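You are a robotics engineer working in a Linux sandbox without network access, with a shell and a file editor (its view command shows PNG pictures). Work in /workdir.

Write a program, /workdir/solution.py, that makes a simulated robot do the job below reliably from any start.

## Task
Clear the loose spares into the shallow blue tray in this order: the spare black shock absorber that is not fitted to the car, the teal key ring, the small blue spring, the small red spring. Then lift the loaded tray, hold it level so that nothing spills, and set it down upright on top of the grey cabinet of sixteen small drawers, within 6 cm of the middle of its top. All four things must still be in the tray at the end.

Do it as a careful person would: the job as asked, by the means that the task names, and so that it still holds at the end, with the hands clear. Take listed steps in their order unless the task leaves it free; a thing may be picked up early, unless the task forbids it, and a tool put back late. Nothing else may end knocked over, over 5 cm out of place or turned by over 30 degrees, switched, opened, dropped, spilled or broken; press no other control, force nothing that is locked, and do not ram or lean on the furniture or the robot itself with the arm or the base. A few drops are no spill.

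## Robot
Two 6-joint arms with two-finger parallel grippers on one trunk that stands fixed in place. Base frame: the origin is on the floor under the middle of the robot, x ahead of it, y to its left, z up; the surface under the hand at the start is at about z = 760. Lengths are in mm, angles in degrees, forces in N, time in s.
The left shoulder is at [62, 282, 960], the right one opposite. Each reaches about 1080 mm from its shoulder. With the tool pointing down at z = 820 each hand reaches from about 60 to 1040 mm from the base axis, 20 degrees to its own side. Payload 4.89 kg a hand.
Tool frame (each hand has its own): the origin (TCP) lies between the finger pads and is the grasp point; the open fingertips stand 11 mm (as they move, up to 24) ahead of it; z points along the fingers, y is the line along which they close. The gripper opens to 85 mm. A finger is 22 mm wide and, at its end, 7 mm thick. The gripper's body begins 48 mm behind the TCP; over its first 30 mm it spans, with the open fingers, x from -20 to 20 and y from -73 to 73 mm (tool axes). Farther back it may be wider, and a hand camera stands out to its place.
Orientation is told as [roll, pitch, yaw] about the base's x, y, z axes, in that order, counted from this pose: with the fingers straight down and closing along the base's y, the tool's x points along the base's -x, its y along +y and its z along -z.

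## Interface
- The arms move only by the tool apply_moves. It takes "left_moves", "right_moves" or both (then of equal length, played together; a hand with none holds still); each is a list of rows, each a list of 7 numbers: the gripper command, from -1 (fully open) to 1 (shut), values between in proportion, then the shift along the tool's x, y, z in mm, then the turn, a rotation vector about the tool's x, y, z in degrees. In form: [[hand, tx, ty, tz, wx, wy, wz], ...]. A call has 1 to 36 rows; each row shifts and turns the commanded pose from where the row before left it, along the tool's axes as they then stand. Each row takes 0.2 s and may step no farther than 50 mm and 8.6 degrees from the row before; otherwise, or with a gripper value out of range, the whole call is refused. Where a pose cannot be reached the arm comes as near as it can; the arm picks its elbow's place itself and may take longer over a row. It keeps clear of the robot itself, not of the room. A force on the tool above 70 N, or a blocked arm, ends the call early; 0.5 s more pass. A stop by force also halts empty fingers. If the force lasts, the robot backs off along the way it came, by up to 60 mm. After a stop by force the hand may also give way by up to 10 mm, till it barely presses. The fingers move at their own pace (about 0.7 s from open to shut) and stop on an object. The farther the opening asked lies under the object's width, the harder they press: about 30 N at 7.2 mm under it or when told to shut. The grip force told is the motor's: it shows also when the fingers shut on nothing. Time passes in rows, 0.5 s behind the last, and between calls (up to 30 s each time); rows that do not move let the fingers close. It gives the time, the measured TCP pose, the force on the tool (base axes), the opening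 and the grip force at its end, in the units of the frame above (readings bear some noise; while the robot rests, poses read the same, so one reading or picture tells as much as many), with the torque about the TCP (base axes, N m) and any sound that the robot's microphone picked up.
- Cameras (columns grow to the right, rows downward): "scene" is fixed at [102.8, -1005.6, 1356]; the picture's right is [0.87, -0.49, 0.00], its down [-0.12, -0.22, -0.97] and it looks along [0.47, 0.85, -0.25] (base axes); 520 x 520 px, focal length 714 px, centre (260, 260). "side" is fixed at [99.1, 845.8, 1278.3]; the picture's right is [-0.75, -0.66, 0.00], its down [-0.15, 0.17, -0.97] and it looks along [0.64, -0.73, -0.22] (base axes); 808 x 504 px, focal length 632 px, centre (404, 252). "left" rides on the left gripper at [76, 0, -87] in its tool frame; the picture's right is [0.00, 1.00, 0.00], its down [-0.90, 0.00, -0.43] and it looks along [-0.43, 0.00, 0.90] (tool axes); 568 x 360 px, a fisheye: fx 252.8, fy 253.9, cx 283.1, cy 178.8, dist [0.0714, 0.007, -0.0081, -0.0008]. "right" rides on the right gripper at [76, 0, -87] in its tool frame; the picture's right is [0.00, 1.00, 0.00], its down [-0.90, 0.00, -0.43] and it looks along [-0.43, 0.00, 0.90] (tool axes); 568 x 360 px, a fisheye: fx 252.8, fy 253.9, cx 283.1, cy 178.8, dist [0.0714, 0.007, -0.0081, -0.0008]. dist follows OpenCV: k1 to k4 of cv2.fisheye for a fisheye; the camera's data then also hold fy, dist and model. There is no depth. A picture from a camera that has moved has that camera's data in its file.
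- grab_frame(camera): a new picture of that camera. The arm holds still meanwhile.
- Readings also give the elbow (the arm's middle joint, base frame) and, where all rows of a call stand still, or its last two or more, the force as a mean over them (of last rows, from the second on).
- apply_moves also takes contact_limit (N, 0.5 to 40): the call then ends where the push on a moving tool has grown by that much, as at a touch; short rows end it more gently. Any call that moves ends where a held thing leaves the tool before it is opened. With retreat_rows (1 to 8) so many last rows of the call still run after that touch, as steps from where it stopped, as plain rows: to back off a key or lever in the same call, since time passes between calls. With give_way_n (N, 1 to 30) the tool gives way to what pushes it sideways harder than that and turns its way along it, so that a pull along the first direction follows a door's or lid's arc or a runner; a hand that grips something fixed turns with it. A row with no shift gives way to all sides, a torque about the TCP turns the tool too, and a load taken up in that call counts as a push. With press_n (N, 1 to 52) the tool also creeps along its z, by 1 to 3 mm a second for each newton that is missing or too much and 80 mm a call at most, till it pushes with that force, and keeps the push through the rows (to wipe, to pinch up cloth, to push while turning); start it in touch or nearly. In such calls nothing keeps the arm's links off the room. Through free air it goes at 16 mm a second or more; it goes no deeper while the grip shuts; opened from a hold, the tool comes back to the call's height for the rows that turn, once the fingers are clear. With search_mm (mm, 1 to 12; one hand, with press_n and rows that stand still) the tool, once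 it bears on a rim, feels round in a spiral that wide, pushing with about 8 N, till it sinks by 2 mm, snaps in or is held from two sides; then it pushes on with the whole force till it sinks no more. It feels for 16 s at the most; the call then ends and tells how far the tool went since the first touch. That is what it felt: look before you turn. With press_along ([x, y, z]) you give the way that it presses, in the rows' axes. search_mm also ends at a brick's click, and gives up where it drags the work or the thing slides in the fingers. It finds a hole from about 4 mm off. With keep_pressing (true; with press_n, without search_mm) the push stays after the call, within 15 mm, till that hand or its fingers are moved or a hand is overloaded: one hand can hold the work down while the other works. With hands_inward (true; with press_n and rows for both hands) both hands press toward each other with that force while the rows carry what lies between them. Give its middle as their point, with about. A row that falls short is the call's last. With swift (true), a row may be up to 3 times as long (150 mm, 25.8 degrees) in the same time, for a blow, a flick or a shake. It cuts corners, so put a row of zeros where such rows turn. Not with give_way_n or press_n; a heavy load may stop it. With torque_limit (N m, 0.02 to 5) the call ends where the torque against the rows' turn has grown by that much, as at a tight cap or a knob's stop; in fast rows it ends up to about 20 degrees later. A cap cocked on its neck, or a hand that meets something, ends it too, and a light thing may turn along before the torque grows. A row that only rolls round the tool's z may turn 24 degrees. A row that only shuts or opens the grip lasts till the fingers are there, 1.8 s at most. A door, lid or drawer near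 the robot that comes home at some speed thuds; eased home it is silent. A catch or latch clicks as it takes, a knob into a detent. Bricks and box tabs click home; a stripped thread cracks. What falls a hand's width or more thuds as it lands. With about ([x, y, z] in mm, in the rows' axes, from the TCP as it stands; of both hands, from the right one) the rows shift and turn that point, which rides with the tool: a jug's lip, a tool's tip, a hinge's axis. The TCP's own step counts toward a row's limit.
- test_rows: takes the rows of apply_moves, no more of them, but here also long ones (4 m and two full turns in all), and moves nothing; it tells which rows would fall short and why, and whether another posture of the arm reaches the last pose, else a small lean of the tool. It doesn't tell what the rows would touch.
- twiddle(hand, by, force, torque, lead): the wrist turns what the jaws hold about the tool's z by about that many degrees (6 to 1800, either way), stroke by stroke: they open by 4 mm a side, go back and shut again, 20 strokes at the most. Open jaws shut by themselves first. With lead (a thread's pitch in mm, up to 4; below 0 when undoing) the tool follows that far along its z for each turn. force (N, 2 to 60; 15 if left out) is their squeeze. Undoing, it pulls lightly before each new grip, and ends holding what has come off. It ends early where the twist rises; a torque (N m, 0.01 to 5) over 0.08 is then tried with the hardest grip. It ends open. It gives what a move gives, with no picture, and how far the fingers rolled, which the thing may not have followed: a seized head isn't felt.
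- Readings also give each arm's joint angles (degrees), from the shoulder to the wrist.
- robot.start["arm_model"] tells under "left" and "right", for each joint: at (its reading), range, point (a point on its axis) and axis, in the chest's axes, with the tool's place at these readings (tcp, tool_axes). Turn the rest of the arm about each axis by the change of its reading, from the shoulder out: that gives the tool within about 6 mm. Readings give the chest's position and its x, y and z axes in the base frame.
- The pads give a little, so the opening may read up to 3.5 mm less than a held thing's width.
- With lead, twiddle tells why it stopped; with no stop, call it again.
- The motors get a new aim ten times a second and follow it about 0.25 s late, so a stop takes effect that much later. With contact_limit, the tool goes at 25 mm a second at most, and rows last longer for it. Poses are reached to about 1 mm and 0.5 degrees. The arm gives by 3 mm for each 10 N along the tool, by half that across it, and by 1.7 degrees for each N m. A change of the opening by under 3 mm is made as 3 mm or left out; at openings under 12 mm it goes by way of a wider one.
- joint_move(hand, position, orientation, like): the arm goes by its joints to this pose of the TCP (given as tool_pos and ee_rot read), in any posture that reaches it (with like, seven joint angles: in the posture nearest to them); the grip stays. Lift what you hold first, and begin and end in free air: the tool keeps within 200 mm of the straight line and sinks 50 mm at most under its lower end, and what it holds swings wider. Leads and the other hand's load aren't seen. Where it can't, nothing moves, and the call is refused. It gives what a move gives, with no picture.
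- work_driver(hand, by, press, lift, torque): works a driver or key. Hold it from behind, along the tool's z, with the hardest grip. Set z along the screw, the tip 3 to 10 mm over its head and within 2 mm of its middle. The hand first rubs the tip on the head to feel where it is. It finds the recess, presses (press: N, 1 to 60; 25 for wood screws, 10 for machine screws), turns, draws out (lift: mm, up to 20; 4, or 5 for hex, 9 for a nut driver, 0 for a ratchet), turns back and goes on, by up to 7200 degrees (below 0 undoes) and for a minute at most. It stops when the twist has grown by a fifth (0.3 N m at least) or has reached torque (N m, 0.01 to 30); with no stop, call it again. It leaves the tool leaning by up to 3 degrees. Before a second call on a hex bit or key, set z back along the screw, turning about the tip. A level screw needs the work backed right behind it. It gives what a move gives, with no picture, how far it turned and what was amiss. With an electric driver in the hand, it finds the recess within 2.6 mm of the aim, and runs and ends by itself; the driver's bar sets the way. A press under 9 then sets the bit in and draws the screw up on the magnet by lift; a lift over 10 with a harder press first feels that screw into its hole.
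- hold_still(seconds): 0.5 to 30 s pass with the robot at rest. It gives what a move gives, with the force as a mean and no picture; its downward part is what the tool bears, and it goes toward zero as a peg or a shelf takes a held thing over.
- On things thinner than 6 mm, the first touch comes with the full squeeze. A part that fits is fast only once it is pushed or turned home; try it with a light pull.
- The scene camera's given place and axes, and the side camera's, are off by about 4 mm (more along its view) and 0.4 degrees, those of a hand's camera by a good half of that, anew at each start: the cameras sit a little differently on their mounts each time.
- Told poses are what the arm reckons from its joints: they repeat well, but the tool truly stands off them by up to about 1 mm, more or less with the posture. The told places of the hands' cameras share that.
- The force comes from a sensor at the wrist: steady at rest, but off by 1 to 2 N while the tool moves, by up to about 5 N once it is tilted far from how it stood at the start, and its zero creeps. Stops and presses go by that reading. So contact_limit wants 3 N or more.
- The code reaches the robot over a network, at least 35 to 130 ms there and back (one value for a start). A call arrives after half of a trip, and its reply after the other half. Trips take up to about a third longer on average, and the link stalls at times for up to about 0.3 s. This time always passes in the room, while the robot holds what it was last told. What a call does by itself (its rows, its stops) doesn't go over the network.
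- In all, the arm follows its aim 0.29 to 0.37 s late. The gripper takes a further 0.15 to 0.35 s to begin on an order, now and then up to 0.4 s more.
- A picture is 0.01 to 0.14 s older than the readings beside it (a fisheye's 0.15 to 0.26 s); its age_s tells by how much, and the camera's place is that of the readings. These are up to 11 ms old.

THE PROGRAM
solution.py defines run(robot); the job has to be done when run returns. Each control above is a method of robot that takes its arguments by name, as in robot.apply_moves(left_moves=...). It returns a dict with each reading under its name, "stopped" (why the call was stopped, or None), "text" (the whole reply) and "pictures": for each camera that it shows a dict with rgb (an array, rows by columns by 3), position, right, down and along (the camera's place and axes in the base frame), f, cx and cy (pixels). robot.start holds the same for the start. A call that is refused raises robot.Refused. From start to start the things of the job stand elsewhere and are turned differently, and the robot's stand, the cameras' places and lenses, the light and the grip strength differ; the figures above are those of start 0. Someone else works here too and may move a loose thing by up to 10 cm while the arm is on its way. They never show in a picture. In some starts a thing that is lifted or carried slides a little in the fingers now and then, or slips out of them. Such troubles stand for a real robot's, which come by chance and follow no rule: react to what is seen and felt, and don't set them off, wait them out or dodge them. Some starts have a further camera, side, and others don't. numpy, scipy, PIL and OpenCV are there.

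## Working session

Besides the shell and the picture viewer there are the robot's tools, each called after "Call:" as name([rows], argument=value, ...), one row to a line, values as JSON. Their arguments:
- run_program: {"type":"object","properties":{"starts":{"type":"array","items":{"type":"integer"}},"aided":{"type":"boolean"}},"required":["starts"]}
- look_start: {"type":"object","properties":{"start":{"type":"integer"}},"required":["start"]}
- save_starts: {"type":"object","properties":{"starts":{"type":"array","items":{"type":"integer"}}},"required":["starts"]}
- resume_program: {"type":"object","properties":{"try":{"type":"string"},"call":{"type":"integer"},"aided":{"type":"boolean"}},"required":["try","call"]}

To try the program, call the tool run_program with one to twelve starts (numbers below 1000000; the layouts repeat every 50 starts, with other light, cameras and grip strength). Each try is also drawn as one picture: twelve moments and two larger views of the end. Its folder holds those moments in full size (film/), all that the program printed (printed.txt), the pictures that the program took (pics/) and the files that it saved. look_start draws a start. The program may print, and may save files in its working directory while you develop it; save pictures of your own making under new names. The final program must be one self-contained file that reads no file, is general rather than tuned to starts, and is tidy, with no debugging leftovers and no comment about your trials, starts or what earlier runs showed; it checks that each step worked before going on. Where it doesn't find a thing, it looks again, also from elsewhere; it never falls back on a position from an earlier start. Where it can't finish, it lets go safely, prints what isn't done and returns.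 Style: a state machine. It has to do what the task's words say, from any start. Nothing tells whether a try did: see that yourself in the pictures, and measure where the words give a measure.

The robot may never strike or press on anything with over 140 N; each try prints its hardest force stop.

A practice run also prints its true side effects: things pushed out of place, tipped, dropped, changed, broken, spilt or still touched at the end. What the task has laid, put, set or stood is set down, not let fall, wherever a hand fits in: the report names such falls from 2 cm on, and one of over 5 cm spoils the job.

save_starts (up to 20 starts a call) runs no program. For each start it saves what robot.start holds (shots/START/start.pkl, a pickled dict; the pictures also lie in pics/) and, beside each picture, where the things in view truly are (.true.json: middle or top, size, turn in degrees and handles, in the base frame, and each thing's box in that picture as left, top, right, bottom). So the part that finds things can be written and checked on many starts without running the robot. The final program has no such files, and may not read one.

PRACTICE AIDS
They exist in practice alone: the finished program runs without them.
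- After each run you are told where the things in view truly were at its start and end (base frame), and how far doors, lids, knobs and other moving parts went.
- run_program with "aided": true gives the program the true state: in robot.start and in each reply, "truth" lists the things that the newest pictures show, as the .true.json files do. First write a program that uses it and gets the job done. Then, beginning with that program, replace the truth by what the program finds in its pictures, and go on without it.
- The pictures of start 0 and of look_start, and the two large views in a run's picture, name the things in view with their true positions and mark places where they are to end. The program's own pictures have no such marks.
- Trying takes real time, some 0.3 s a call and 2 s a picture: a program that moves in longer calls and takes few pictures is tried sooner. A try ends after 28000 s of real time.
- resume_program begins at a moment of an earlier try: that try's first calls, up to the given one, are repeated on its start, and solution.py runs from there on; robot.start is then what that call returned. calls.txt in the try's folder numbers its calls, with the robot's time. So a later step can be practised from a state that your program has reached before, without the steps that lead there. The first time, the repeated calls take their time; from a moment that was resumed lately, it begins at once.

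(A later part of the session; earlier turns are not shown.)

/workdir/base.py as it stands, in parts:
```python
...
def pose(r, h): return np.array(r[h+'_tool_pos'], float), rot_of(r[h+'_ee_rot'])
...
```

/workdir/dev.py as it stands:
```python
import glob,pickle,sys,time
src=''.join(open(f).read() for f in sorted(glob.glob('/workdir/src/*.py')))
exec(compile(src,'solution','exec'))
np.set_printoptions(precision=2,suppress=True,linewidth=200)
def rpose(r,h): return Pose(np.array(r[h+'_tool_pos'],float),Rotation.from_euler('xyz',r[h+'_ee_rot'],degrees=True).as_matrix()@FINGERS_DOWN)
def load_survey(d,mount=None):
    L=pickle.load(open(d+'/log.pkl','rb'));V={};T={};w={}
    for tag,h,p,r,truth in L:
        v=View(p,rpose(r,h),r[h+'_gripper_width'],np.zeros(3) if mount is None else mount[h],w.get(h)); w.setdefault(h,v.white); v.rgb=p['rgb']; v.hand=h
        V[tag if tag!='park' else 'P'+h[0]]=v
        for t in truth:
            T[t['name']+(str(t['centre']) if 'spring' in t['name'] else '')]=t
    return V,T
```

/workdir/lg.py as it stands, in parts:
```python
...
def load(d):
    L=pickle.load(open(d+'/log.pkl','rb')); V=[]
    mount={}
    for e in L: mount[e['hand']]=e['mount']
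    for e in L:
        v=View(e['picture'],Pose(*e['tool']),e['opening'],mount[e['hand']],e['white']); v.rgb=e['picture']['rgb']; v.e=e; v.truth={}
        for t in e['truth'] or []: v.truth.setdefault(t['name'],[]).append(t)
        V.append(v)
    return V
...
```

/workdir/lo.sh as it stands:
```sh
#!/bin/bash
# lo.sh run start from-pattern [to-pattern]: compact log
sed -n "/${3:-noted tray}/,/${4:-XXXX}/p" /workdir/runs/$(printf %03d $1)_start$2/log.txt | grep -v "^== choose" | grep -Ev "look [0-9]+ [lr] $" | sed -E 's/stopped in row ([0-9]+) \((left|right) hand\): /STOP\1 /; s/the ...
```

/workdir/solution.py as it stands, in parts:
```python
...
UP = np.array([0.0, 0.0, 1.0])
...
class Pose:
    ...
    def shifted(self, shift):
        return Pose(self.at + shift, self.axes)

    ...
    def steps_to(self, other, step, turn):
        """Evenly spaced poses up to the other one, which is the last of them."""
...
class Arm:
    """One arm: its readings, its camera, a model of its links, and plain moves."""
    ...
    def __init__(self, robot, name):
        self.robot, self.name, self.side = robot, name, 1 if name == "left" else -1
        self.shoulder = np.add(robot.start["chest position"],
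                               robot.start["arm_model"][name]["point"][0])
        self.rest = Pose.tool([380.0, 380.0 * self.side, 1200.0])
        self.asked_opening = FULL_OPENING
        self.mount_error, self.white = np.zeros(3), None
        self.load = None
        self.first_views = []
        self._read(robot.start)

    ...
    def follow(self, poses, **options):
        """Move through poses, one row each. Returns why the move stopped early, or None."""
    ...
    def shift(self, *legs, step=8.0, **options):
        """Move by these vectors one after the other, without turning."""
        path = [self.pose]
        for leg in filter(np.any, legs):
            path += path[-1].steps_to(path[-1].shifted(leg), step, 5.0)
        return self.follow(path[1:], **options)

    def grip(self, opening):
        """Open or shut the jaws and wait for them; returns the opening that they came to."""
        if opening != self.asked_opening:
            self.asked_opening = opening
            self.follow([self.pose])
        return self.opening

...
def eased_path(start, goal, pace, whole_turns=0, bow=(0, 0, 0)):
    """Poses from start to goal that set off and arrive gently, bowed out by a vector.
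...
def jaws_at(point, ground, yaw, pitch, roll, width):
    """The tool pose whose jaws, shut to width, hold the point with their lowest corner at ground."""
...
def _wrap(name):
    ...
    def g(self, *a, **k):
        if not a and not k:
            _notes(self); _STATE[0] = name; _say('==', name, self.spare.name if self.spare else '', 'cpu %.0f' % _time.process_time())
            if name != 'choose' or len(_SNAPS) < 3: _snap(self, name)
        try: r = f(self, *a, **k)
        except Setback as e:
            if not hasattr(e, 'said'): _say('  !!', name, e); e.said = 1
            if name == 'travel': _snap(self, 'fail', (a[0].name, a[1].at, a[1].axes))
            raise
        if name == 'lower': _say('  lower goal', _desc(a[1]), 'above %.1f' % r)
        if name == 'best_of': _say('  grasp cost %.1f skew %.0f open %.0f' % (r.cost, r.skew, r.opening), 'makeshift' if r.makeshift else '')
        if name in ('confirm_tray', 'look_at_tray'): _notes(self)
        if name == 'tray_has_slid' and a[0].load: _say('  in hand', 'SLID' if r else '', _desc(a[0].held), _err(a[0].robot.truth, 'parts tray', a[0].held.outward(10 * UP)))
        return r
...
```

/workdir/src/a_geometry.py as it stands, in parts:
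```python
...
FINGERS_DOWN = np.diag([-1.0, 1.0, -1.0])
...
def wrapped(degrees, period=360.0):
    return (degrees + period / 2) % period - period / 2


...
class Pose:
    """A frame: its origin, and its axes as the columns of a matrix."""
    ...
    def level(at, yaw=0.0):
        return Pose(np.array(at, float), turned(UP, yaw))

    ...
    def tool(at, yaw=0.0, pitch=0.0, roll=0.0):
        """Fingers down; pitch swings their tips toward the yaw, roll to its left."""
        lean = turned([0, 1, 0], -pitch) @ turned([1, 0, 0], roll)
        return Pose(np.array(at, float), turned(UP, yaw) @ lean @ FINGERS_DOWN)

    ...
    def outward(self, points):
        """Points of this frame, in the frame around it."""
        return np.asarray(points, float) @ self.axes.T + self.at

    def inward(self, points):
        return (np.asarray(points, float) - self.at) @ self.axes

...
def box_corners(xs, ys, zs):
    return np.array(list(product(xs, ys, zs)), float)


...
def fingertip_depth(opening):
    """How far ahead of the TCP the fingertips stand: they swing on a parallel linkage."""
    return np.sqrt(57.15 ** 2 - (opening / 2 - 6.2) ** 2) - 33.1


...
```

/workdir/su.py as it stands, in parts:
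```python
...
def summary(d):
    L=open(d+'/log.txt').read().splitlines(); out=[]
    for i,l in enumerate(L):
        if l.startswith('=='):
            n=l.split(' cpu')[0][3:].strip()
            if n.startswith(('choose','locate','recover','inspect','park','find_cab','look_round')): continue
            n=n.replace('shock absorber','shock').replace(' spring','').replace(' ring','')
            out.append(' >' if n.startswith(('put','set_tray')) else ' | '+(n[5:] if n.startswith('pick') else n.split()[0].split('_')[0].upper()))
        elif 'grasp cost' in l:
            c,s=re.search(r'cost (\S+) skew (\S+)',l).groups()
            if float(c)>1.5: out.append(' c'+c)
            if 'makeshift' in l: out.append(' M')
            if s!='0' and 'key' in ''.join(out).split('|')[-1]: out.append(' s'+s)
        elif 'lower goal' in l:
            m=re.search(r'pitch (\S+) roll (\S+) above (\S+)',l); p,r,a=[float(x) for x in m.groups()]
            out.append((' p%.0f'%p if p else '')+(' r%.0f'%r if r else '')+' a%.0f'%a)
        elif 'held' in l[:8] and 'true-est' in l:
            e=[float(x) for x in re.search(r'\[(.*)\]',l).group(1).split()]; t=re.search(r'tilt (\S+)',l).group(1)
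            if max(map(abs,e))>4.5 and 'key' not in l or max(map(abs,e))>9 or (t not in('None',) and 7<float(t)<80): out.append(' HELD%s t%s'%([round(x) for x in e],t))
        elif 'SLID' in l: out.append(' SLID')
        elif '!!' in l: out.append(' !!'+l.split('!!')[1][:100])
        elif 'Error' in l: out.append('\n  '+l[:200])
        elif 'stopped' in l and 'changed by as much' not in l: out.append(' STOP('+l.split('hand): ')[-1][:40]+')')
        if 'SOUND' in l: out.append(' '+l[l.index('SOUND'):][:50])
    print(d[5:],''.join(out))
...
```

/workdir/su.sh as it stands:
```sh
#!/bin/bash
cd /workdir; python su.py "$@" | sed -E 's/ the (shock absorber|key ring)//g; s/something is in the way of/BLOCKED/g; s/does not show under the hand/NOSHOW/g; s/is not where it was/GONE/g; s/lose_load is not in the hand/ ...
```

Call:
run_program(starts=[8,15,18,20,21,22,23,24], aided=true)

```text
start 8: the program ran to its end; ended at 317 s after 148 calls; force stops 0; side effects: none; picture: runs/015_start8/film.png
truly, at the start (base frame, mm): shock absorber middle [834.0, -328.0, 781.0], turned -90.0 degrees; parts tray middle [520.0, -45.0, 770.0], turned -157.0 degrees; key ring middle [817.0, -34.0, 777.0], turned -132.0 degrees; shock spring middle [682.0, -89.0, 772.0], turned 153.0 degrees; shock spring middle [623.0, -304.0, 772.0], turned -35.0 degrees; small parts cabinet top top [935.0, 215.0, 1060.0], turned -90.0 degrees
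truly, at the end (base frame, mm): shock absorber middle [913.0, 220.0, 1072.0], turned 55.0 degrees; parts tray middle [934.0, 215.0, 1070.0], turned 170.0 degrees; key ring middle [948.0, 211.0, 1067.0], turned 95.0 degrees; shock spring middle [931.0, 203.0, 1076.0], turned 132.0 degrees; shock spring middle [904.0, 241.0, 1076.0], turned -36.0 degrees; small parts cabinet top top [935.0, 215.0, 1060.0], turned -90.0 degrees; wire spool middle [350.0, -400.0, 775.0], turned -90.0 degrees
truly, parts that move: drive pins drawer slides from 0 (shut) to 125 (open) mm: 0 at the start, 0 to 0 on the way, 0 at the end; upper wheel nuts drawer slides from 0 (shut) to 125 (open) mm: 0 at the start, 0 to 0 on the way, 0 at the end; upper screws drawer slides from 0 (shut) to 125 (open) mm: 0 at the start, 0 to 0 on the way, 0 at the end; upper washers drawer slides from 0 (shut) to 125 (open) mm: 0 at the start, 0 to 0 on the way, 0 at the end; shocks drawer slides from 0 (shut) to 125 (open) mm: 0 at the start, 0 to 0 on the way, 0 at the end; lower wheel nuts drawer slides from 0 (shut) to 125 (open) mm: 0 at the start, 0 to 0 on the way, 0 at the end; lower screws drawer slides from 0 (shut) to 125 (open) mm: 0 at the start, 0 to 0 on the way, 0 at the end; lower washers drawer slides from 0 (shut) to 125 (open) mm: 0 at the start, 0 to 0 on the way, 0 at the end
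Done: the loaded tray stands 1 mm from the middle of the cabinet's top.

start 15: the program ran to its end; ended at 485 s after 220 calls; force stops 0; side effects: none; picture: runs/015_start15/film.png
truly, at the start (base frame, mm): shock absorber middle [884.0, -328.0, 781.0], turned -90.0 degrees; parts tray middle [613.0, -36.0, 770.0], turned -94.0 degrees; key ring middle [912.0, -121.0, 777.0], turned -123.0 degrees; shock spring middle [737.0, -202.0, 772.0], turned -95.0 degrees; shock spring middle [534.0, -125.0, 772.0], turned -111.0 degrees; small parts cabinet top top [985.0, 215.0, 1060.0], turned -90.0 degrees
truly, at the end (base frame, mm): shock absorber middle [955.0, 216.0, 1072.0], turned -142.0 degrees; parts tray middle [976.0, 215.0, 1070.0], turned -10.0 degrees; key ring middle [993.0, 210.0, 1067.0], turned -153.0 degrees; shock spring middle [1008.0, 196.0, 1076.0], turned 59.0 degrees; shock spring middle [949.0, 242.0, 1076.0], turned -28.0 degrees; small parts cabinet top top [985.0, 215.0, 1060.0], turned -90.0 degrees; wire spool middle [400.0, -400.0, 775.0], turned -90.0 degrees
truly, parts that move: drive pins drawer slides from 0 (shut) to 125 (open) mm: 0 at the start, 0 to 0 on the way, 0 at the end; upper wheel nuts drawer slides from 0 (shut) to 125 (open) mm: 0 at the start, 0 to 0 on the way, 0 at the end; upper screws drawer slides from 0 (shut) to 125 (open) mm: 0 at the start, 0 to 0 on the way, 0 at the end; upper washers drawer slides from 0 (shut) to 125 (open) mm: 0 at the start, 0 to 0 on the way, 0 at the end; shocks drawer slides from 0 (shut) to 125 (open) mm: 0 at the start, 0 to 0 on the way, 0 at the end; lower wheel nuts drawer slides from 0 (shut) to 125 (open) mm: 0 at the start, 0 to 0 on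 the way, 0 at the end; lower screws drawer slides from 0 (shut) to 125 (open) mm: 0 at the start, 0 to 0 on the way, 0 at the end; upper pinions drawer slides from 0 (shut) to 125 (open) mm: 0 at the start, 0 to 0 on the way, 0 at the end
Setback: the shock absorber is not in the hand.
The shock absorber does not show in the tray.
Setback: the red spring does not show under the hand.
Done: the loaded tray stands 10 mm from the middle of the cabinet's top.

start 18: the program ran to its end; ended at 471 s after 209 calls; force stops 0; side effects: none; picture: runs/015_start18/film.png
truly, at the start (base frame, mm): shock absorber middle [884.0, -278.0, 781.0], turned -90.0 degrees; parts tray middle [588.0, -34.0, 770.0], turned -94.0 degrees; key ring middle [918.0, 10.0, 777.0], turned 135.0 degrees; shock spring middle [481.0, -97.0, 772.0], turned 42.0 degrees; shock spring middle [677.0, -103.0, 772.0], turned -73.0 degrees; small parts cabinet top top [985.0, 265.0, 1060.0], turned -90.0 degrees
truly, at the end (base frame, mm): shock absorber middle [955.0, 265.0, 1072.0], turned 46.0 degrees; parts tray middle [978.0, 264.0, 1070.0], turned -10.0 degrees; key ring middle [993.0, 265.0, 1067.0], turned 91.0 degrees; shock spring middle [978.0, 253.0, 1076.0], turned 8.0 degrees; shock spring middle [949.0, 289.0, 1076.0], turned -1.0 degrees; small parts cabinet top top [985.0, 265.0, 1060.0], turned -90.0 degrees; wire spool middle [400.0, -350.0, 775.0], turned -90.0 degrees
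truly, parts that move: upper wheel nuts drawer slides from 0 (shut) to 125 (open) mm: 0 at the start, 0 to 0 on the way, 0 at the end; drive pins drawer slides from 0 (shut) to 125 (open) mm: 0 at the start, 0 to 0 on the way, 0 at the end; upper washers drawer slides from 0 (shut) to 125 (open) mm: 0 at the start, 0 to 0 on the way, 0 at the end; upper screws drawer slides from 0 (shut) to 125 (open) mm: 0 at the start, 0 to 0 on the way, 0 at the end; lower wheel nuts drawer slides from 0 (shut) to 125 (open) mm: 0 at the start, 0 to 0 on the way, 0 at the end; shocks drawer slides from 0 (shut) to 125 (open) mm: 0 at the start, 0 to 0 on the way, 0 at the end; lower washers drawer slides from 0 (shut) to 125 (open) mm: 0 at the start, 0 to 0 on the way, 0 at the end; lower screws drawer slides from 0 (shut) to 125 (open) mm: 0 at the start, 0 to 0 on the way, 0 at the end
Setback: the key ring is not in the hand.
Setback: the key ring is not in the hand.
Done: the loaded tray stands 9 mm from the middle of the cabinet's top.

start 20: the program ran to its end; ended at 335 s after 160 calls; force stops 0; side effects: none; picture: runs/015_start20/film.png
truly, at the start (base frame, mm): shock absorber middle [834.0, -328.0, 781.0], turned -90.0 degrees; parts tray middle [472.0, -60.0, 770.0], turned 52.0 degrees; key ring middle [956.0, -61.0, 777.0], turned -82.0 degrees; shock spring middle [591.0, -21.0, 772.0], turned 177.0 degrees; shock spring middle [590.0, -207.0, 772.0], turned 14.0 degrees; small parts cabinet top top [935.0, 215.0, 1060.0], turned -90.0 degrees
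truly, at the end (base frame, mm): shock absorber middle [952.0, 211.0, 1072.0], turned -52.0 degrees; parts tray middle [934.0, 214.0, 1070.0], turned -11.0 degrees; key ring middle [911.0, 217.0, 1067.0], turned 93.0 degrees; shock spring middle [933.0, 192.0, 1076.0], turned 114.0 degrees; shock spring middle [969.0, 228.0, 1076.0], turned -29.0 degrees; small parts cabinet top top [935.0, 215.0, 1060.0], turned -90.0 degrees; wire spool middle [350.0, -400.0, 775.0], turned -90.0 degrees
truly, parts that move: drive pins drawer slides from 0 (shut) to 125 (open) mm: 0 at the start, 0 to 0 on the way, 0 at the end; upper wheel nuts drawer slides from 0 (shut) to 125 (open) mm: 0 at the start, 0 to 0 on the way, 0 at the end; upper screws drawer slides from 0 (shut) to 125 (open) mm: 0 at the start, 0 to 0 on the way, 0 at the end; upper washers drawer slides from 0 (shut) to 125 (open) mm: 0 at the start, 0 to 0 on the way, 0 at the end; shocks drawer slides from 0 (shut) to 125 (open) mm: 0 at the start, 0 to 0 on the way, 0 at the end; lower wheel nuts drawer slides from 0 (shut) to 125 (open) mm: 0 at the start, 0 to 0 on the way, 0 at the end; lower screws drawer slides from 0 (shut) to 125 (open) mm: 0 at the start, 0 to 0 on the way, 0 at the end; lower washers drawer slides from 0 (shut) to 125 (open) mm: 0 at the start, 0 to 0 on the way, 0 at the end
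Setback: the key ring is not in the hand.
Done: the loaded tray stands 2 mm from the middle of the cabinet's top.

start 21: the program ran to its end; ended at 301 s after 144 calls; force stops 0; side effects: none; picture: runs/015_start21/film.png
truly, at the start (base frame, mm): shock absorber middle [834.0, -328.0, 781.0], turned -90.0 degrees; parts tray middle [566.0, -86.0, 770.0], turned 20.0 degrees; key ring middle [871.0, -120.0, 777.0], turned -104.0 degrees; shock spring middle [677.0, -35.0, 772.0], turned 87.0 degrees; shock spring middle [695.0, -76.0, 772.0], turned 96.0 degrees; small parts cabinet top top [935.0, 215.0, 1060.0], turned -90.0 degrees
truly, at the end (base frame, mm): shock absorber middle [919.0, 213.0, 1072.0], turned 50.0 degrees; parts tray middle [938.0, 214.0, 1070.0], turned -10.0 degrees; key ring middle [954.0, 209.0, 1067.0], turned -154.0 degrees; shock spring middle [970.0, 196.0, 1076.0], turned 105.0 degrees; shock spring middle [908.0, 236.0, 1076.0], turned 59.0 degrees; small parts cabinet top top [935.0, 215.0, 1060.0], turned -90.0 degrees; wire spool middle [350.0, -400.0, 775.0], turned -90.0 degrees
truly, parts that move: drive pins drawer slides from 0 (shut) to 125 (open) mm: 0 at the start, 0 to 0 on the way, 0 at the end; upper wheel nuts drawer slides from 0 (shut) to 125 (open) mm: 0 at the start, 0 to 0 on the way, 0 at the end; upper screws drawer slides from 0 (shut) to 125 (open) mm: 0 at the start, 0 to 0 on the way, 0 at the end; upper washers drawer slides from 0 (shut) to 125 (open) mm: 0 at the start, 0 to 0 on the way, 0 at the end; shocks drawer slides from 0 (shut) to 125 (open) mm: 0 at the start, 0 to 0 on the way, 0 at the end; lower wheel nuts drawer slides from 0 (shut) to 125 (open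) mm: 0 at the start, 0 to 0 on the way, 0 at the end; lower screws drawer slides from 0 (shut) to 125 (open) mm: 0 at the start, 0 to 0 on the way, 0 at the end; lower washers drawer slides from 0 (shut) to 125 (open) mm: 0 at the start, 0 to 0 on the way, 0 at the end
Done: the loaded tray stands 1 mm from the middle of the cabinet's top.

start 22: the program ran to its end; ended at 290 s after 146 calls; force stops 0; side effects: none; picture: runs/015_start22/film.png
truly, at the start (base frame, mm): shock absorber middle [884.0, -228.0, 781.0], turned -90.0 degrees; parts tray middle [681.0, -17.0, 770.0], turned 84.0 degrees; key ring middle [905.0, 9.0, 777.0], turned -38.0 degrees; shock spring middle [656.0, -116.0, 772.0], turned -41.0 degrees; shock spring middle [746.0, -60.0, 772.0], turned 147.0 degrees; small parts cabinet top top [985.0, 315.0, 1060.0], turned -90.0 degrees
truly, at the end (base frame, mm): shock absorber middle [965.0, 323.0, 1072.0], turned -52.0 degrees; parts tray middle [984.0, 315.0, 1070.0], turned -10.0 degrees; key ring middle [1007.0, 310.0, 1067.0], turned -97.0 degrees; shock spring middle [986.0, 335.0, 1076.0], turned -136.0 degrees; shock spring middle [946.0, 300.0, 1076.0], turned 62.0 degrees; small parts cabinet top top [985.0, 315.0, 1060.0], turned -90.0 degrees; wire spool middle [400.0, -300.0, 775.0], turned -90.0 degrees
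truly, parts that move: upper wheel nuts drawer slides from 0 (shut) to 125 (open) mm: 0 at the start, 0 to 0 on the way, 0 at the end; upper washers drawer slides from 0 (shut) to 125 (open) mm: 0 at the start, 0 to 0 on the way, 0 at the end; drive pins drawer slides from 0 (shut) to 125 (open) mm: 0 at the start, 0 to 0 on the way, 0 at the end; lower wheel nuts drawer slides from 0 (shut) to 125 (open) mm: 0 at the start, 0 to 0 on the way, 0 at the end; upper screws drawer slides from 0 (shut) to 125 (open) mm: 0 at the start, 0 to 0 on the way, 0 at the end; lower washers drawer slides from 0 (shut) to 125 (open) mm: 0 at the start, 0 to 0 on the way, 0 at the end; shocks drawer slides from 0 (shut) to 125 (open) mm: 0 at the start, 0 to 0 on the way, 0 at the end; lower screws drawer slides from 0 (shut) to 125 (open) mm: 0 at the start, 0 to 0 on the way, 0 at the end
Done: the loaded tray stands 2 mm from the middle of the cabinet's top.

start 23: the program ran to its end; ended at 345 s after 167 calls; force stops 0; side effects: none; picture: runs/015_start23/film.png
truly, at the start (base frame, mm): shock absorber middle [834.0, -228.0, 781.0], turned -90.0 degrees; parts tray middle [654.0, -72.0, 770.0], turned 48.0 degrees; key ring middle [904.0, 52.0, 777.0], turned -153.0 degrees; shock spring middle [689.0, -210.0, 772.0], turned -110.0 degrees; shock spring middle [545.0, -266.0, 772.0], turned 59.0 degrees; small parts cabinet top top [935.0, 315.0, 1060.0], turned -90.0 degrees
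truly, at the end (base frame, mm): shock absorber middle [958.0, 313.0, 1072.0], turned -124.0 degrees; parts tray middle [936.0, 314.0, 1070.0], turned -1.0 degrees; key ring middle [919.0, 313.0, 1067.0], turned 50.0 degrees; shock spring middle [902.0, 318.0, 1076.0], turned -126.0 degrees; shock spring middle [971.0, 294.0, 1076.0], turned 17.0 degrees; small parts cabinet top top [935.0, 315.0, 1060.0], turned -90.0 degrees; wire spool middle [350.0, -300.0, 775.0], turned -90.0 degrees
truly, parts that move: upper wheel nuts drawer slides from 0 (shut) to 125 (open) mm: 0 at the start, 0 to 0 on the way, 0 at the end; upper washers drawer slides from 0 (shut) to 125 (open) mm: 0 at the start, 0 to 0 on the way, 0 at the end; drive pins drawer slides from 0 (shut) to 125 (open) mm: 0 at the start, 0 to 0 on the way, 0 at the end; lower wheel nuts drawer slides from 0 (shut) to 125 (open) mm: 0 at the start, 0 to 0 on the way, 0 at the end; upper screws drawer slides from 0 (shut) to 125 (open) mm: 0 at the start, 0 to 0 on the way, 0 at the end; lower washers drawer slides from 0 (shut) to 125 (open) mm: 0 at the start, 0 to 0 on the way, 0 at the end; shocks drawer slides from 0 (shut) to 125 (open) mm: 0 at the start, 0 to 0 on the way, 0 at the end; lower screws drawer slides from 0 (shut) to 125 (open) mm: 0 at the start, 0 to 0 on the way, 0 at the end
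Setback: the shock absorber is not in the hand.
The shock absorber does not show in the tray.
Done: the loaded tray stands 1 mm from the middle of the cabinet's top.

start 24: the program ran to its end; ended at 425 s after 197 calls; force stops 0; side effects: none; picture: runs/015_start24/film.png
truly, at the start (base frame, mm): shock absorber middle [884.0, -278.0, 781.0], turned -90.0 degrees; parts tray middle [837.0, 160.0, 770.0], turned 159.0 degrees; key ring middle [954.0, -26.0, 777.0], turned 20.0 degrees; shock spring middle [646.0, 28.0, 772.0], turned 63.0 degrees; shock spring middle [549.0, -347.0, 772.0], turned 169.0 degrees; small parts cabinet top top [985.0, 265.0, 1060.0], turned -90.0 degrees
truly, at the end (base frame, mm): shock absorber middle [954.0, 265.0, 1072.0], turned 48.0 degrees; parts tray middle [975.0, 266.0, 1070.0], turned 169.0 degrees; key ring middle [991.0, 261.0, 1067.0], turned -137.0 degrees; shock spring middle [952.0, 289.0, 1071.0], turned 122.0 degrees; shock spring middle [1006.0, 252.0, 1076.0], turned -21.0 degrees; small parts cabinet top top [985.0, 265.0, 1060.0], turned -90.0 degrees; wire spool middle [400.0, -350.0, 775.0], turned -90.0 degrees
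truly, parts that move: upper wheel nuts drawer slides from 0 (shut) to 125 (open) mm: 0 at the start, 0 to 0 on the way, 0 at the end; drive pins drawer slides from 0 (shut) to 125 (open) mm: 0 at the start, 0 to 0 on the way, 0 at the end; upper washers drawer slides from 0 (shut) to 125 (open) mm: 0 at the start, 0 to 0 on the way, 0 at the end; upper screws drawer slides from 0 (shut) to 125 (open) mm: 0 at the start, 0 to 0 on the way, 0 at the end; lower wheel nuts drawer slides from 0 (shut) to 125 (open) mm: 0 at the start, 0 to 0 on the way, 0 at the end; shocks drawer slides from 0 (shut) to 125 (open) mm: 0 at the start, 0 to 0 on the way, 0 at the end; lower washers drawer slides from 0 (shut) to 125 (open) mm: 0 at the start, 0 to 0 on the way, 0 at the end; lower screws drawer slides from 0 (shut) to 125 (open) mm: 0 at the start, 0 to 0 on the way, 0 at the end
Setback: the key ring is not in the hand.
Setback: the blue spring is not in the hand.
Done: the loaded tray stands 9 mm from the middle of the cabinet's top.
```

```bash
cd /workdir; ./su.sh 15
```

```text
015_start15  | SCAN | shock p6 a-4 > LEFT !! LOST | SHIFT a-1 > a0 | shock c3.1 M p-6 a-10 | shock a-3 > a-0 | key p6 a-1 > p6 a-0 | blue a-0 > a-3 | red !! pick the red spring NOSHOW | red a1 > a-0 | TAKE p28 a-0 > p28 a0 | FINISH
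015_start18  | SCAN | SHIFT a-0 > SLID p-2 r-5 a7 | shock a-3 > a0 | key c4.5 M s-70 p18 a-7 !! LOST | key c2.9 s-10 p24 r4 a-1 LEFT !! LOST | key c2.6 s-10 p30 a-1 > HELD[-8, 7, -5] t30 HELD[3, 12, -1] t1 p30 a-1 HELD[4, 12, 0] t1 | blue a0 > a-2 | red a0 > a-0 | TAKE p28 a-0 > HELD[1, 0, -14] t0 SLID p27 a0 | FINISH
015_start20  | SCAN | shock p6 a-6 > p6 a1 | key c4.4 M s-35 p18 a-4 LEFT !! LOST | key p24 a0 > HELD[0, -6, 2] t25 p24 a0 | blue a-0 > a-2 | red a-0 > a0 | TAKE p22 a-0 > p22 a-0 | FINISH
015_start21  | SCAN | shock p6 a-6 > p6 a1 | key a0 > a1 | blue a-0 > a-2 | red a-0 > a-2 | TAKE p22 a-1 > p22 a0 | FINISH
015_start22  | SCAN | shock a-5 > a0 | key p12 a2 > HELD[6, -4, -2] t12 p12 a0 | blue a-0 > a-2 | red a0 > a0 | TAKE p28 a-0 > p28 a0 | FINISH
015_start23  | SCAN | shock a-6 > LEFT !! LOST | shock a-3 > HELD[-2, 4, 0] t36 HELD[0, 5, 0] t37 a0 HELD[-1, 4, 0] t36 | key c3.1 s10 p30 r-4 a-4 > HELD[-1, -4, 2] t31 p30 r-4 a1 | blue a-0 > a0 | red a0 > a-0 | TAKE p22 a-0 > p22 a0 | FINISH
015_start24  | SCAN | SHIFT a0 > a-0 | shock a-7 > a0 | key p18 a-0 > LEFT !! LOST | key p12 a0 > HELD[8, 2, -1] t12 p12 a-0 | blue a1 LEFT !! lose_load the blue spring is not in the hand | blue a-2 > a-0 | red a-0 > a-0 | TAKE p28 a-0 > p28 a0 | FINISH
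015_start8  | SCAN | shock p6 a-8 > HELD[0, 2, 1] t9 HELD[0, -3, 1] t8 p6 a-0 HELD[-1, -3, 0] t8 | key s-10 p18 a-4 > HELD[-1, -11, 2] t17 HELD[-11, 2, 0] t0 p18 a0 HELD[-10, 2, -1] t0 | blue a1 > a-2 | red a-0 > a-0 | TAKE p22 a0 > p22 a0 | FINISH
```

```bash
cd /workdir; for s in 15 23 24; do echo "--- $s"; grep -B3 -A14 "left the tool" runs/015_start$s/log.txt | grep -Ev "^== choose|look [0-9]+ [lr] $" | sed -E 's/stopped in row ([0-9]+) \((left|right) hand\): /STOP\1 /; s/apply //; s/^ +/ /; s/ F \[[^]]*\]//' | cut -c1-140; done
```

```text
--- 15
 #44 r n1 t89 [884.6 -328.4 799.9] [0.1 -6.1 -97.8] w 15.9 25.0 
 #45 r n9 t91 [885.5 -329.0 849.7] [0.1 -6.1 -97.8] w 15.9 24.7 
== put shock absorber cpu 13
 #46 r n17 t96 [614.1 -84.5 876.6] [0.0 0.1 -90.2] w 0.0 20.6 STOP17 the held thing left the tool; the commanded pose is now the measured on
 !! lose_load the shock absorber is not in the hand
 noted shock absorber [614.3 -82.7 760.0] yaw 89.7 tilt 0.0 [62.0 18.0 16.0] |true-est [269.7 -245.3 13.0] yaw -90 tilt 0
 noted in tray shock absorber [0.0 0.0 4.0] yaw 0.0 tilt 0.0 |
== recover shock absorber cpu 14
 #47 r n1 t97 [614.4 -84.6 876.6] [0.0 0.1 -90.1] w 20.1 0.0 
 #48 r n1 t99 [614.4 -84.6 876.6] [0.0 0.1 -90.1] w 84.9 0.0 
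== inspect shock absorber cpu 14
 #49 r n3 t100 [612.7 -85.5 875.2] [0.0 0.1 -90.1] w 84.9 0.1 
 #50 look 19 r shock abs [613.0 -171.0 768.0] 91 tilt 109
 noted tray [613.8 -36.9 760.0] yaw 85.5 tilt 0.0 |true-est [-0.8 0.9 0.0] yaw -94 tilt 0
 #51 r n4 t102 [568.1 -87.3 875.0] [0.0 0.1 -90.1] w 84.9 0.0 
 noted tray [613.2 -36.9 760.0] yaw 85.6 tilt 0.0 |true-est [-0.2 0.9 0.0] yaw -94 tilt 0
--- 23
 #44 r n1 t90 [833.6 -231.0 798.8] [0.2 -0.5 -97.5] w 16.0 19.2 
 #45 r n9 t92 [833.5 -231.1 849.5] [0.2 -0.5 -97.5] w 16.0 19.4 
== put shock absorber cpu 14
 #46 r n11 t95 [716.1 -160.0 865.7] [0.4 -0.1 -92.8] w 0.0 15.3 STOP8 the held thing left the tool; the commanded pose is now the measured o
 !! lose_load the shock absorber is not in the hand
 noted shock absorber [716.4 -159.7 760.0] yaw 86.9 tilt 0.0 [62.0 18.0 16.0] |true-est [117.6 -68.3 13.0] yaw -90 tilt 0
 noted in tray shock absorber [0.0 0.0 4.0] yaw 0.0 tilt 0.0 |
== recover shock absorber cpu 14
 #47 r n1 t96 [716.0 -159.9 866.0] [0.3 -0.1 -92.8] w 20.0 0.0 
 #48 r n1 t98 [716.0 -159.9 866.0] [0.3 -0.1 -92.8] w 85.2 0.0 
== inspect shock absorber cpu 14
 #49 r n4 t100 [653.4 -123.0 875.0] [0.0 -0.3 -90.3] w 85.2 0.0 
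 #50 look 19 r shock abs [713.0 -159.0 768.0] -46 tilt 36
 noted tray [653.5 -73.2 760.0] yaw 48.2 tilt 0.0 |true-est [0.5 1.2 0.0] yaw 48 tilt 0
 #51 r n4 t102 [608.6 -123.5 874.9] [0.0 0.3 -89.7] w 85.2 0.1 
 noted tray [652.8 -73.2 760.0] yaw 48.3 tilt 0.0 |true-est [1.2 1.2 0.0] yaw 48 tilt 0
--- 24
 #86 r n1 t196 [941.0 -32.3 799.1] [0.0 -18.1 10.4] w 18.0 31.8 
 #87 r n9 t198 [940.6 -32.3 849.5] [0.0 -18.1 10.4] w 18.0 31.5 
== put key ring cpu 33
 #88 r n18 t200 [857.5 -30.6 854.3] [-0.1 -14.6 8.3] w 0.0 23.5 STOP5 the held thing left the tool; the commanded pose is now the measured o
 !! lose_load the key ring is not in the hand
 noted key ring [863.4 -29.4 760.0] yaw 8.3 tilt 0.0 [44.0 17.0 7.0] |true-est [90.6 3.4 13.5] yaw 20 tilt 0
== recover key ring cpu 33
 #89 r n1 t202 [857.5 -30.5 854.5] [-0.1 -14.5 8.3] w 20.2 0.0 
 #90 r n1 t203 [857.4 -30.5 854.5] [-0.1 -14.5 8.3] w 85.3 0.0 
== locate key ring cpu 34
 #91 r n4 t206 [857.8 -84.8 891.9] [0.1 -16.1 0.0] w 85.3 0.1 
 #92 look 32 r key ring [925.0 -36.0 777.0] 15
 #93 r n5 t208 [857.1 26.1 891.7] [0.0 -16.0 0.1] w 85.3 0.1 
 noted key ring [921.0 -39.7 771.6] yaw 4.1 tilt 0.0 [44.0 17.0 7.0] |true-est [4.0 3.7 1.9] yaw 15 tilt 0
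== locate key ring cpu 34
 #95 r n6 t210 [943.8 -90.6 903.3] [-0.2 -15.9 30.1] w 85.3 0.1 
--
 #127 r n20 t282 [646.6 29.4 793.7] [-0.1 -0.1 29.9] w 28.8 0.0 
 lower goal [645.8 29.8 793.0] yaw 30 pitch -0 roll 0 above 0.7
 #128 r n1 t284 [646.6 29.3 793.7] [0.1 -0.5 29.9] w 14.8 32.0 
 #129 r n9 t285 [646.5 29.4 831.7] [0.1 -0.5 29.9] w 0.0 26.0 STOP7 the held thing left the tool; the commanded pose is now the measured one
 !! lose_load the blue spring is not in the hand
 noted blue spring [645.7 29.9 760.0] yaw 30.0 tilt 0.0 [14.0 14.0 24.0] |true-est [0.3 -1.9 0.0] yaw 63 tilt 0
== recover blue spring cpu 39
 #130 r n1 t287 [646.5 29.6 831.9] [0.1 -0.5 29.9] w 20.2 0.1 
 #131 r n1 t289 [646.5 29.6 832.0] [0.1 -0.5 29.9] w 85.3 0.0 
== locate blue spring cpu 40
 #132 r n17 t294 [379.8 -380.4 1198.9] [0.1 -0.3 0.1] w 85.3 0.1 
 #133 l n16 t298 [675.0 -25.4 895.2] [-0.1 0.1 -0.1] w 85.3 0.1 
 #134 look 44 l shock spr [662.0 21.0 767.0] 67 tilt 90
 #135 l n5 t300 [676.0 85.6 897.9] [-0.1 0.1 -0.1] w 85.3 0.0 
 noted blue spring [662.8 21.5 760.0] yaw 156.0 tilt 0.0 [24.0 14.0 14.0] |true-est [-0.8 -0.5 0.0] yaw 67 tilt 90
== pick blue spring cpu 40
```

```bash
cd /workdir; W=150 ./lo.sh 15 18 "== take_tray" "== finish" | sed -n '/== set_tray/,$p' | grep -v "look " ; ls runs/015_start18; head -c 600 runs/015_start18/calls.txt
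```

```text
== set_tray  cpu 55
 held tray yaw 118 true-est [0.9 0.4 -13.7] yaw -62 tilt 0
 in hand SLID [654.8 -7.6 768.3] yaw 117.6 tilt 0.8 true-est [0.3 0.5 -0.3] yaw -62 tilt 0
 #199 l n28 t454 [810.0 265.1 1142.9] [0.2 -27.2 -10.2] w 74.8 37.7 F [-0.1 -0.9 -0.3] 
 held tray yaw 170 true-est [-0.2 0.5 -0.1] yaw -10 tilt 1
 in hand  [808.2 265.5 1109.1] yaw 169.8 tilt 0.1 true-est [-0.2 0.5 -0.1] yaw -10 tilt 1
 #201 l n9 t457 [980.2 261.6 1115.6] [0.2 -27.2 -10.3] w 74.8 38.5 F [-0.3 -0.5 0.0] 
 held tray yaw 170 true-est [-0.4 0.0 0.2] yaw -10 tilt 1
 in hand  [978.4 262.0 1081.8] yaw 169.7 tilt 0.1 true-est [-0.4 0.0 0.2] yaw -10 tilt 1
 #203 l n25 t461 [980.0 263.3 1094.0] [0.1 -27.7 -10.8] w 74.8 38.4 F [0.1 -0.3 1.3] STOP20 touch
 lower goal [979.9 262.8 1093.8] yaw -10 pitch 27 roll -0 above 0.2
 #204 l n1 t463 [979.9 263.2 1094.0] [0.1 -27.7 -10.7] w 85.3 0.1 F [-0.2 -0.6 0.6] 
 #205 l n4 t464 [979.8 263.2 1116.2] [0.1 -27.6 -10.7] w 85.3 0.0 F [0.0 -0.8 0.1] 
 noted tray [978.4 263.6 1060.0] yaw 169.2 tilt 0.0 |true-est [-0.4 -1.6 22.0] yaw -10 tilt 1
== inspect  cpu 55
 #206 l n4 t466 [944.7 263.5 1147.7] [-0.1 -24.0 0.1] w 85.3 0.0 F [-0.1 -0.5 0.6] 
 noted tray [977.6 262.6 1060.0] yaw 169.2 tilt 0.0 |true-est [0.4 1.4 0.0] yaw -10 tilt 0
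 noted in tray shock absorber [24.0 7.5 4.0] yaw 52.0 tilt 0.0 |
 noted in tray key ring [-16.0 -0.5 4.0] yaw -76.0 tilt 0.0 |
 noted in tray blue spring [2.0 11.5 4.0] yaw 180.0 tilt 0.0 |
 noted in tray red spring [31.0 -20.5 4.0] yaw -180.0 tilt 0.0 |
== finish  cpu 56
calls.txt
film
film.png
log.pkl
log.txt
pics
printed.txt
snaps.pkl
solution.py
1 2.3 s apply_moves
2 2.4 s grab_frame
3 4.5 s apply_moves
4 4.6 s grab_frame
5 6.9 s apply_moves
6 7.0 s grab_frame
7 9.2 s apply_moves
8 9.2 s grab_frame
9 12.2 s apply_moves
10 12.3 s grab_frame
11 15.3 s apply_moves
12 15.3 s grab_frame
13 18.7 s apply_moves
14 18.8 s grab_frame
15 22.1 s apply_moves
16 22.2 s grab_frame
17 25.9 s apply_moves
18 26.0 s grab_frame
19 28.9 s apply_moves
20 31.3 s apply_moves
21 31.3 s grab_frame
22 33.9 s apply_moves
23 34.0 s grab_frame
24 36.5 s apply_moves
25 36.6 s grab_frame
26 40.7 s apply_moves
27 40.8 s grab_frame
28 42.7 s apply_moves
29 42.8 s grab
```

```bash
cd /workdir; cat > t26.py <<'E'
from lg import *
import re
rows=[]
for d in sorted(glob.glob('runs/01[3-9]_*')+glob.glob('runs/02*')):
    if int(d[5:8])<int(sys.argv[1]): continue
    L=open(d+'/log.txt').read().split('\n== '); E=pickle.load(open(d+'/log.pkl','rb'))
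    for b in L:
        if not b.startswith('pick key') or 'lower goal' not in b: continue
        i=int(re.search(r'look (\d+)',b).group(1)); t=[x for x in E[i]['truth'] if x['name']=='key ring']
        if not t: continue
        t=t[0]; m=re.search(r'n1 t\d+ \[(.*?)\] \[(.*?)\] w (\S+)',b[b.index('lower goal'):])
        if not m: continue
        at=np.array(m.group(1).split(),float); R=Rotation.from_euler('xyz',np.array(m.group(2).split(),float),degrees=True).as_matrix()@FINGERS_DOWN; tool=Pose(at,R)
        est=[x for x in re.findall(r'noted key ring \[(.*?)\] yaw (\S+)','\n'.join(L[:L.index(b)]))][-1]; ey=float(est[1])
        fob=Pose.level(t['centre'],ey); fob=Pose(fob.outward([-6,-5,0]),fob.axes); fob.at[2]=773 if t['centre'][2]>772 else 760
        tip=fingertip_depth(17); c=fob.inward(tool.outward(box_corners((-11,11),(-8.5,8.5),(tip,))))
        lo=c[:2].mean(0),c[2:].mean(0); lo=sorted(lo,key=lambda p:p[2])
        g=re.search(r'grasp cost (\S+) skew (\S+)',b); p=re.search(r'pitch (\S+) roll (\S+) above (\S+)',b)
        print(d[5:].replace('start',''),'FAIL' if '!!' in b else 'ok  ','w',m.group(3),'skew',g.group(2),'p',p.group(1),'r',p.group(2),'a',p.group(3),'low',lo[0].round(1),'high',lo[1].round(1),'dyaw %.0f'%wrapped(t['yaw']-ey))
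E
python t26.py 13 | sort -k2,2 -s
```

```text
013_0 FAIL w 50.5 skew 50 p 30 r -4 a -3.2 low [1.9 7.7 2.3] high [-10.3  -6.9  13.3] dyaw 11
013_1 FAIL w 32.0 skew 0 p -6 r 0 a 1.8 low [ 5.7 -0.2  0.7] high [-16.1  -0.1   3. ] dyaw 11
013_13 FAIL w 32.6 skew 0 p 6 r 0 a -0.1 low [ 6.   2.3 -0.2] high [-15.9   2.2   2.1] dyaw 10
013_13 FAIL w 46.2 skew 40 p -12 r 4 a -0.8 low [-10.9  -4.2   1.9] high [5.7 9.5 6.5] dyaw 10
013_17 FAIL w 37.3 skew 20 p 24 r -4 a 0.7 low [-11.3  -0.9   2.8] high [ 7.6  5.9 11.7] dyaw 10
014_0 FAIL w 0.0 skew 70 p 30 r -0 a -6.2 low [6.6 1.4 6.5] high [  0.1 -16.4  17.7] dyaw 11
014_0 FAIL w 41.3 skew 0 p 24 r -0 a -1.2 low [27.4  8.5  0.9] high [7.3 8.4 9.9] dyaw 14
014_14 FAIL w 0.0 skew -70 p 24 r -0 a -6.0 low [3.9 8.1 6.3] high [ 10.9 -10.7  15.3] dyaw 12
014_7 FAIL w 34.5 skew 10 p 24 r 0 a -0.9 low [0.4 1.  0.1] high [-19.3  -2.5   9.2] dyaw 10
014_9 FAIL w 31.7 skew 0 p 12 r 0 a 1.7 low [-11.4  -0.1   0.5] high [10.2 -0.1  5.1] dyaw 11
015_18 FAIL w 0.0 skew -70 p 18 r -0 a -7.2 low [ 3.5 11.2  5.7] high [10.6 -8.5 12.6] dyaw 11
015_18 FAIL w 45.2 skew -10 p 24 r 4 a -1.3 low [-11.    6.9   2.8] high [ 8.7  3.3 11.7] dyaw 12
015_20 FAIL w 56.8 skew -35 p 18 r 0 a -3.9 low [6.9 5.7 1.3] high [-10.2  17.7   8.1] dyaw 11
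013_0 ok   w 37.3 skew 20 p 36 r -4 a -0.7 low [4.  4.1 2. ] high [-12.7  -2.   15. ] dyaw 13
013_1 ok   w 33.3 skew 10 p 12 r -0 a -9.4 low [5.  2.9 0.5] high [-16.2  -0.9   5. ] dyaw 4
013_13 ok   w 36.6 skew 20 p 6 r -4 a -4.4 low [-12.8  -2.2   2. ] high [7.8 5.4 4.3] dyaw 13
013_17 ok   w 37.3 skew 20 p 36 r 0 a 0.3 low [-10.4  -1.4   0.5] high [ 6.3  4.7 13.5] dyaw 9
013_2 ok   w 32.0 skew 0 p -0 r 0 a -1.1 low [6.3 0.7 0.5] high [-15.7   0.8   0.5] dyaw 12
013_4 ok   w 32.4 skew 0 p -12 r 0 a 2.9 low [5.8 0.8 1.2] high [-15.7   0.8   5.9] dyaw 11
013_5 ok   w 32.3 skew 0 p -0 r 0 a 0.5 low [-14.7   1.    0.4] high [7.3 1.  0.4] dyaw 11
013_6 ok   w 32.5 skew 0 p -0 r 0 a -0.9 low [ 6.9  1.8 -0.7] high [-15.1   1.9  -0.7] dyaw 12
014_0 ok   w 28.4 skew 10 p 36 r -4 a 0.2 low [1.9 0.6 1.7] high [-15.6  -2.5  14.7] dyaw 12
014_12 ok   w 31.5 skew 0 p -0 r 0 a 1.1 low [8.  0.9 0.9] high [-14.    1.    0.9] dyaw 10
014_14 ok   w 31.9 skew 0 p 24 r -0 a 0.5 low [-8.5  0.7  1.4] high [11.6  0.8 10.3] dyaw 12
014_15 ok   w 32.4 skew 0 p 6 r 0 a 0.1 low [ 4.6 -0.9  0.6] high [-17.2  -1.    2.9] dyaw 11
014_16 ok   w 32.0 skew 0 p 6 r 4 a 0.6 low [6.1 1.1 2.9] high [-15.8   1.2   5.3] dyaw 11
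014_7 ok   w 43.5 skew 35 p 24 r -0 a 0.3 low [2.1 2.3 1.3] high [-14.5  -9.1  10.2] dyaw 10
014_7 ok   w 34.0 skew 10 p 18 r -0 a -0.9 low [4.1 1.6 0.2] high [-16.5  -2.    7. ] dyaw 10
014_8 ok   w 32.0 skew 0 p 30 r -0 a -0.6 low [0.4 0.4 0.8] high [-18.5   0.3  12. ] dyaw 11
014_9 ok   w 45.2 skew -10 p 12 r 0 a -1.1 low [-10.8   8.3   0.9] high [10.4  4.5  5.6] dyaw 12
015_15 ok   w 31.5 skew 0 p 6 r 0 a -0.7 low [ 5.1 -0.1  0.2] high [-16.8  -0.2   2.4] dyaw 11
015_18 ok   w 45.2 skew -10 p 30 r -0 a -1.2 low [-8.4  5.4  1.3] high [10.3  2.1 12.4] dyaw 12
015_20 ok   w 32.0 skew 0 p 24 r -0 a 0.3 low [1.6 0.2 1.3] high [-18.4   0.2  10.3] dyaw 12
015_21 ok   w 31.6 skew 0 p -0 r 0 a 0.5 low [-14.1   0.4   1.9] high [7.9 0.3 1.9] dyaw 10
015_22 ok   w 32.5 skew 0 p 12 r -0 a 1.8 low [-12.5   0.9   0.9] high [9.  0.9 5.6] dyaw 10
015_23 ok   w 34.0 skew 10 p 30 r -4 a -3.6 low [2.7 0.2 0.9] high [-16.   -3.   11.9] dyaw 10
015_24 ok   w 32.4 skew 0 p 18 r -0 a -0.1 low [-10.9   1.2  -0.1] high [10.   1.2  6.7] dyaw 10
015_24 ok   w 31.7 skew 0 p 12 r 0 a 0.4 low [-12.9   0.4   0. ] high [8.6 0.5 4.7] dyaw 10
015_8 ok   w 45.2 skew -10 p 18 r 0 a -4.4 low [4.1 5.3 0.8] high [-16.6   8.9   7.5] dyaw 11
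```

```bash
cd /workdir; grep -n "== locate key" -A4 runs/014_start0/log.txt | head -8 | cut -c1-120; cat > ex_body.py <<'E'

def run(robot):
    import types
    st=dict(robot.start)
    st.setdefault("chest position",[0.1,0.1,960.0])
    if "arm_model" not in st: st["arm_model"]={"left":{"point":[[62,282,0]]},"right":{"point":[[62,-282,0]]}}
    robot.start.update(st)
    arm=Arm(robot,"right")
    def fob():
        t=[x for x in robot.grab_frame(camera="right")["truth"] if x["name"]=="key ring"]
        return t[0] if t else None
    def go(p): return arm.follow(eased_path(arm.pose,p,1.0))
    go(Pose.tool([860,20,890],30,20)); t=fob()
    for pitch,yaw,press,d in ((24,50,5,(-10,-35)),(0,20,5,(-35,0)),(30,0,3,(0,-35)),(24,0,8,(30,0)),(12,40,5,(0,30))):
        c=Pose.level(t["centre"],t["yaw"]-11).outward([-6,-5,0]); c[2]=780
        arm.grip(0); goal=jaws_at(c,780,yaw,pitch,0,0)
        go(goal.shifted(30*UP)); arm.follow(arm.pose.steps_to(goal.shifted(4*UP),3,2)+goal.shifted(4*UP).steps_to(goal.shifted(-8*UP),0.8,2),contact_limit=4)
        a=arm.pose.at[2]-goal.at[2]; p0=arm.pose.at
        r=arm.shift(np.array([*d,0.0]),step=4,press_n=press,press_along=(-UP@arm.pose.axes).tolist())
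        p1=arm.pose.at; arm.shift(60*UP); u=fob()
        print(pitch,press,"above %.1f"%a,"tool moved",(p1-p0).round(1),"fob moved",np.subtract(u["centre"],t["centre"]),"yaw",u["yaw"]-t["yaw"],r); t=u
E
cat src/*.py ex_body.py > solution.py
```

```text
102:== locate key ring cpu 16
103-   #66 apply r n17 t136 [380.6 -380.6 1198.6] [0.4 -0.2 0.3] w 85.3 0.0 F [-0.3 0.1 0.0] 
104-   #67 apply l n24 t142 [898.3 44.3 911.7] [-15.0 -23.8 30.2] w 85.3 0.0 F [-0.7 0.0 0.5] 
105-   #68 look 24 l 
106-   #69 apply l n10 t145 [855.9 142.5 887.0] [-15.0 -24.4 29.6] w 85.3 0.0 F [-1.0 0.4 0.5] 
--
126:== locate key ring cpu 19
127-   #81 apply r n21 t179 [382.2 -383.1 1199.0] [0.2 -0.2 0.4] w 85.3 0.1 F [-0.5 0.1 0.2] 
```

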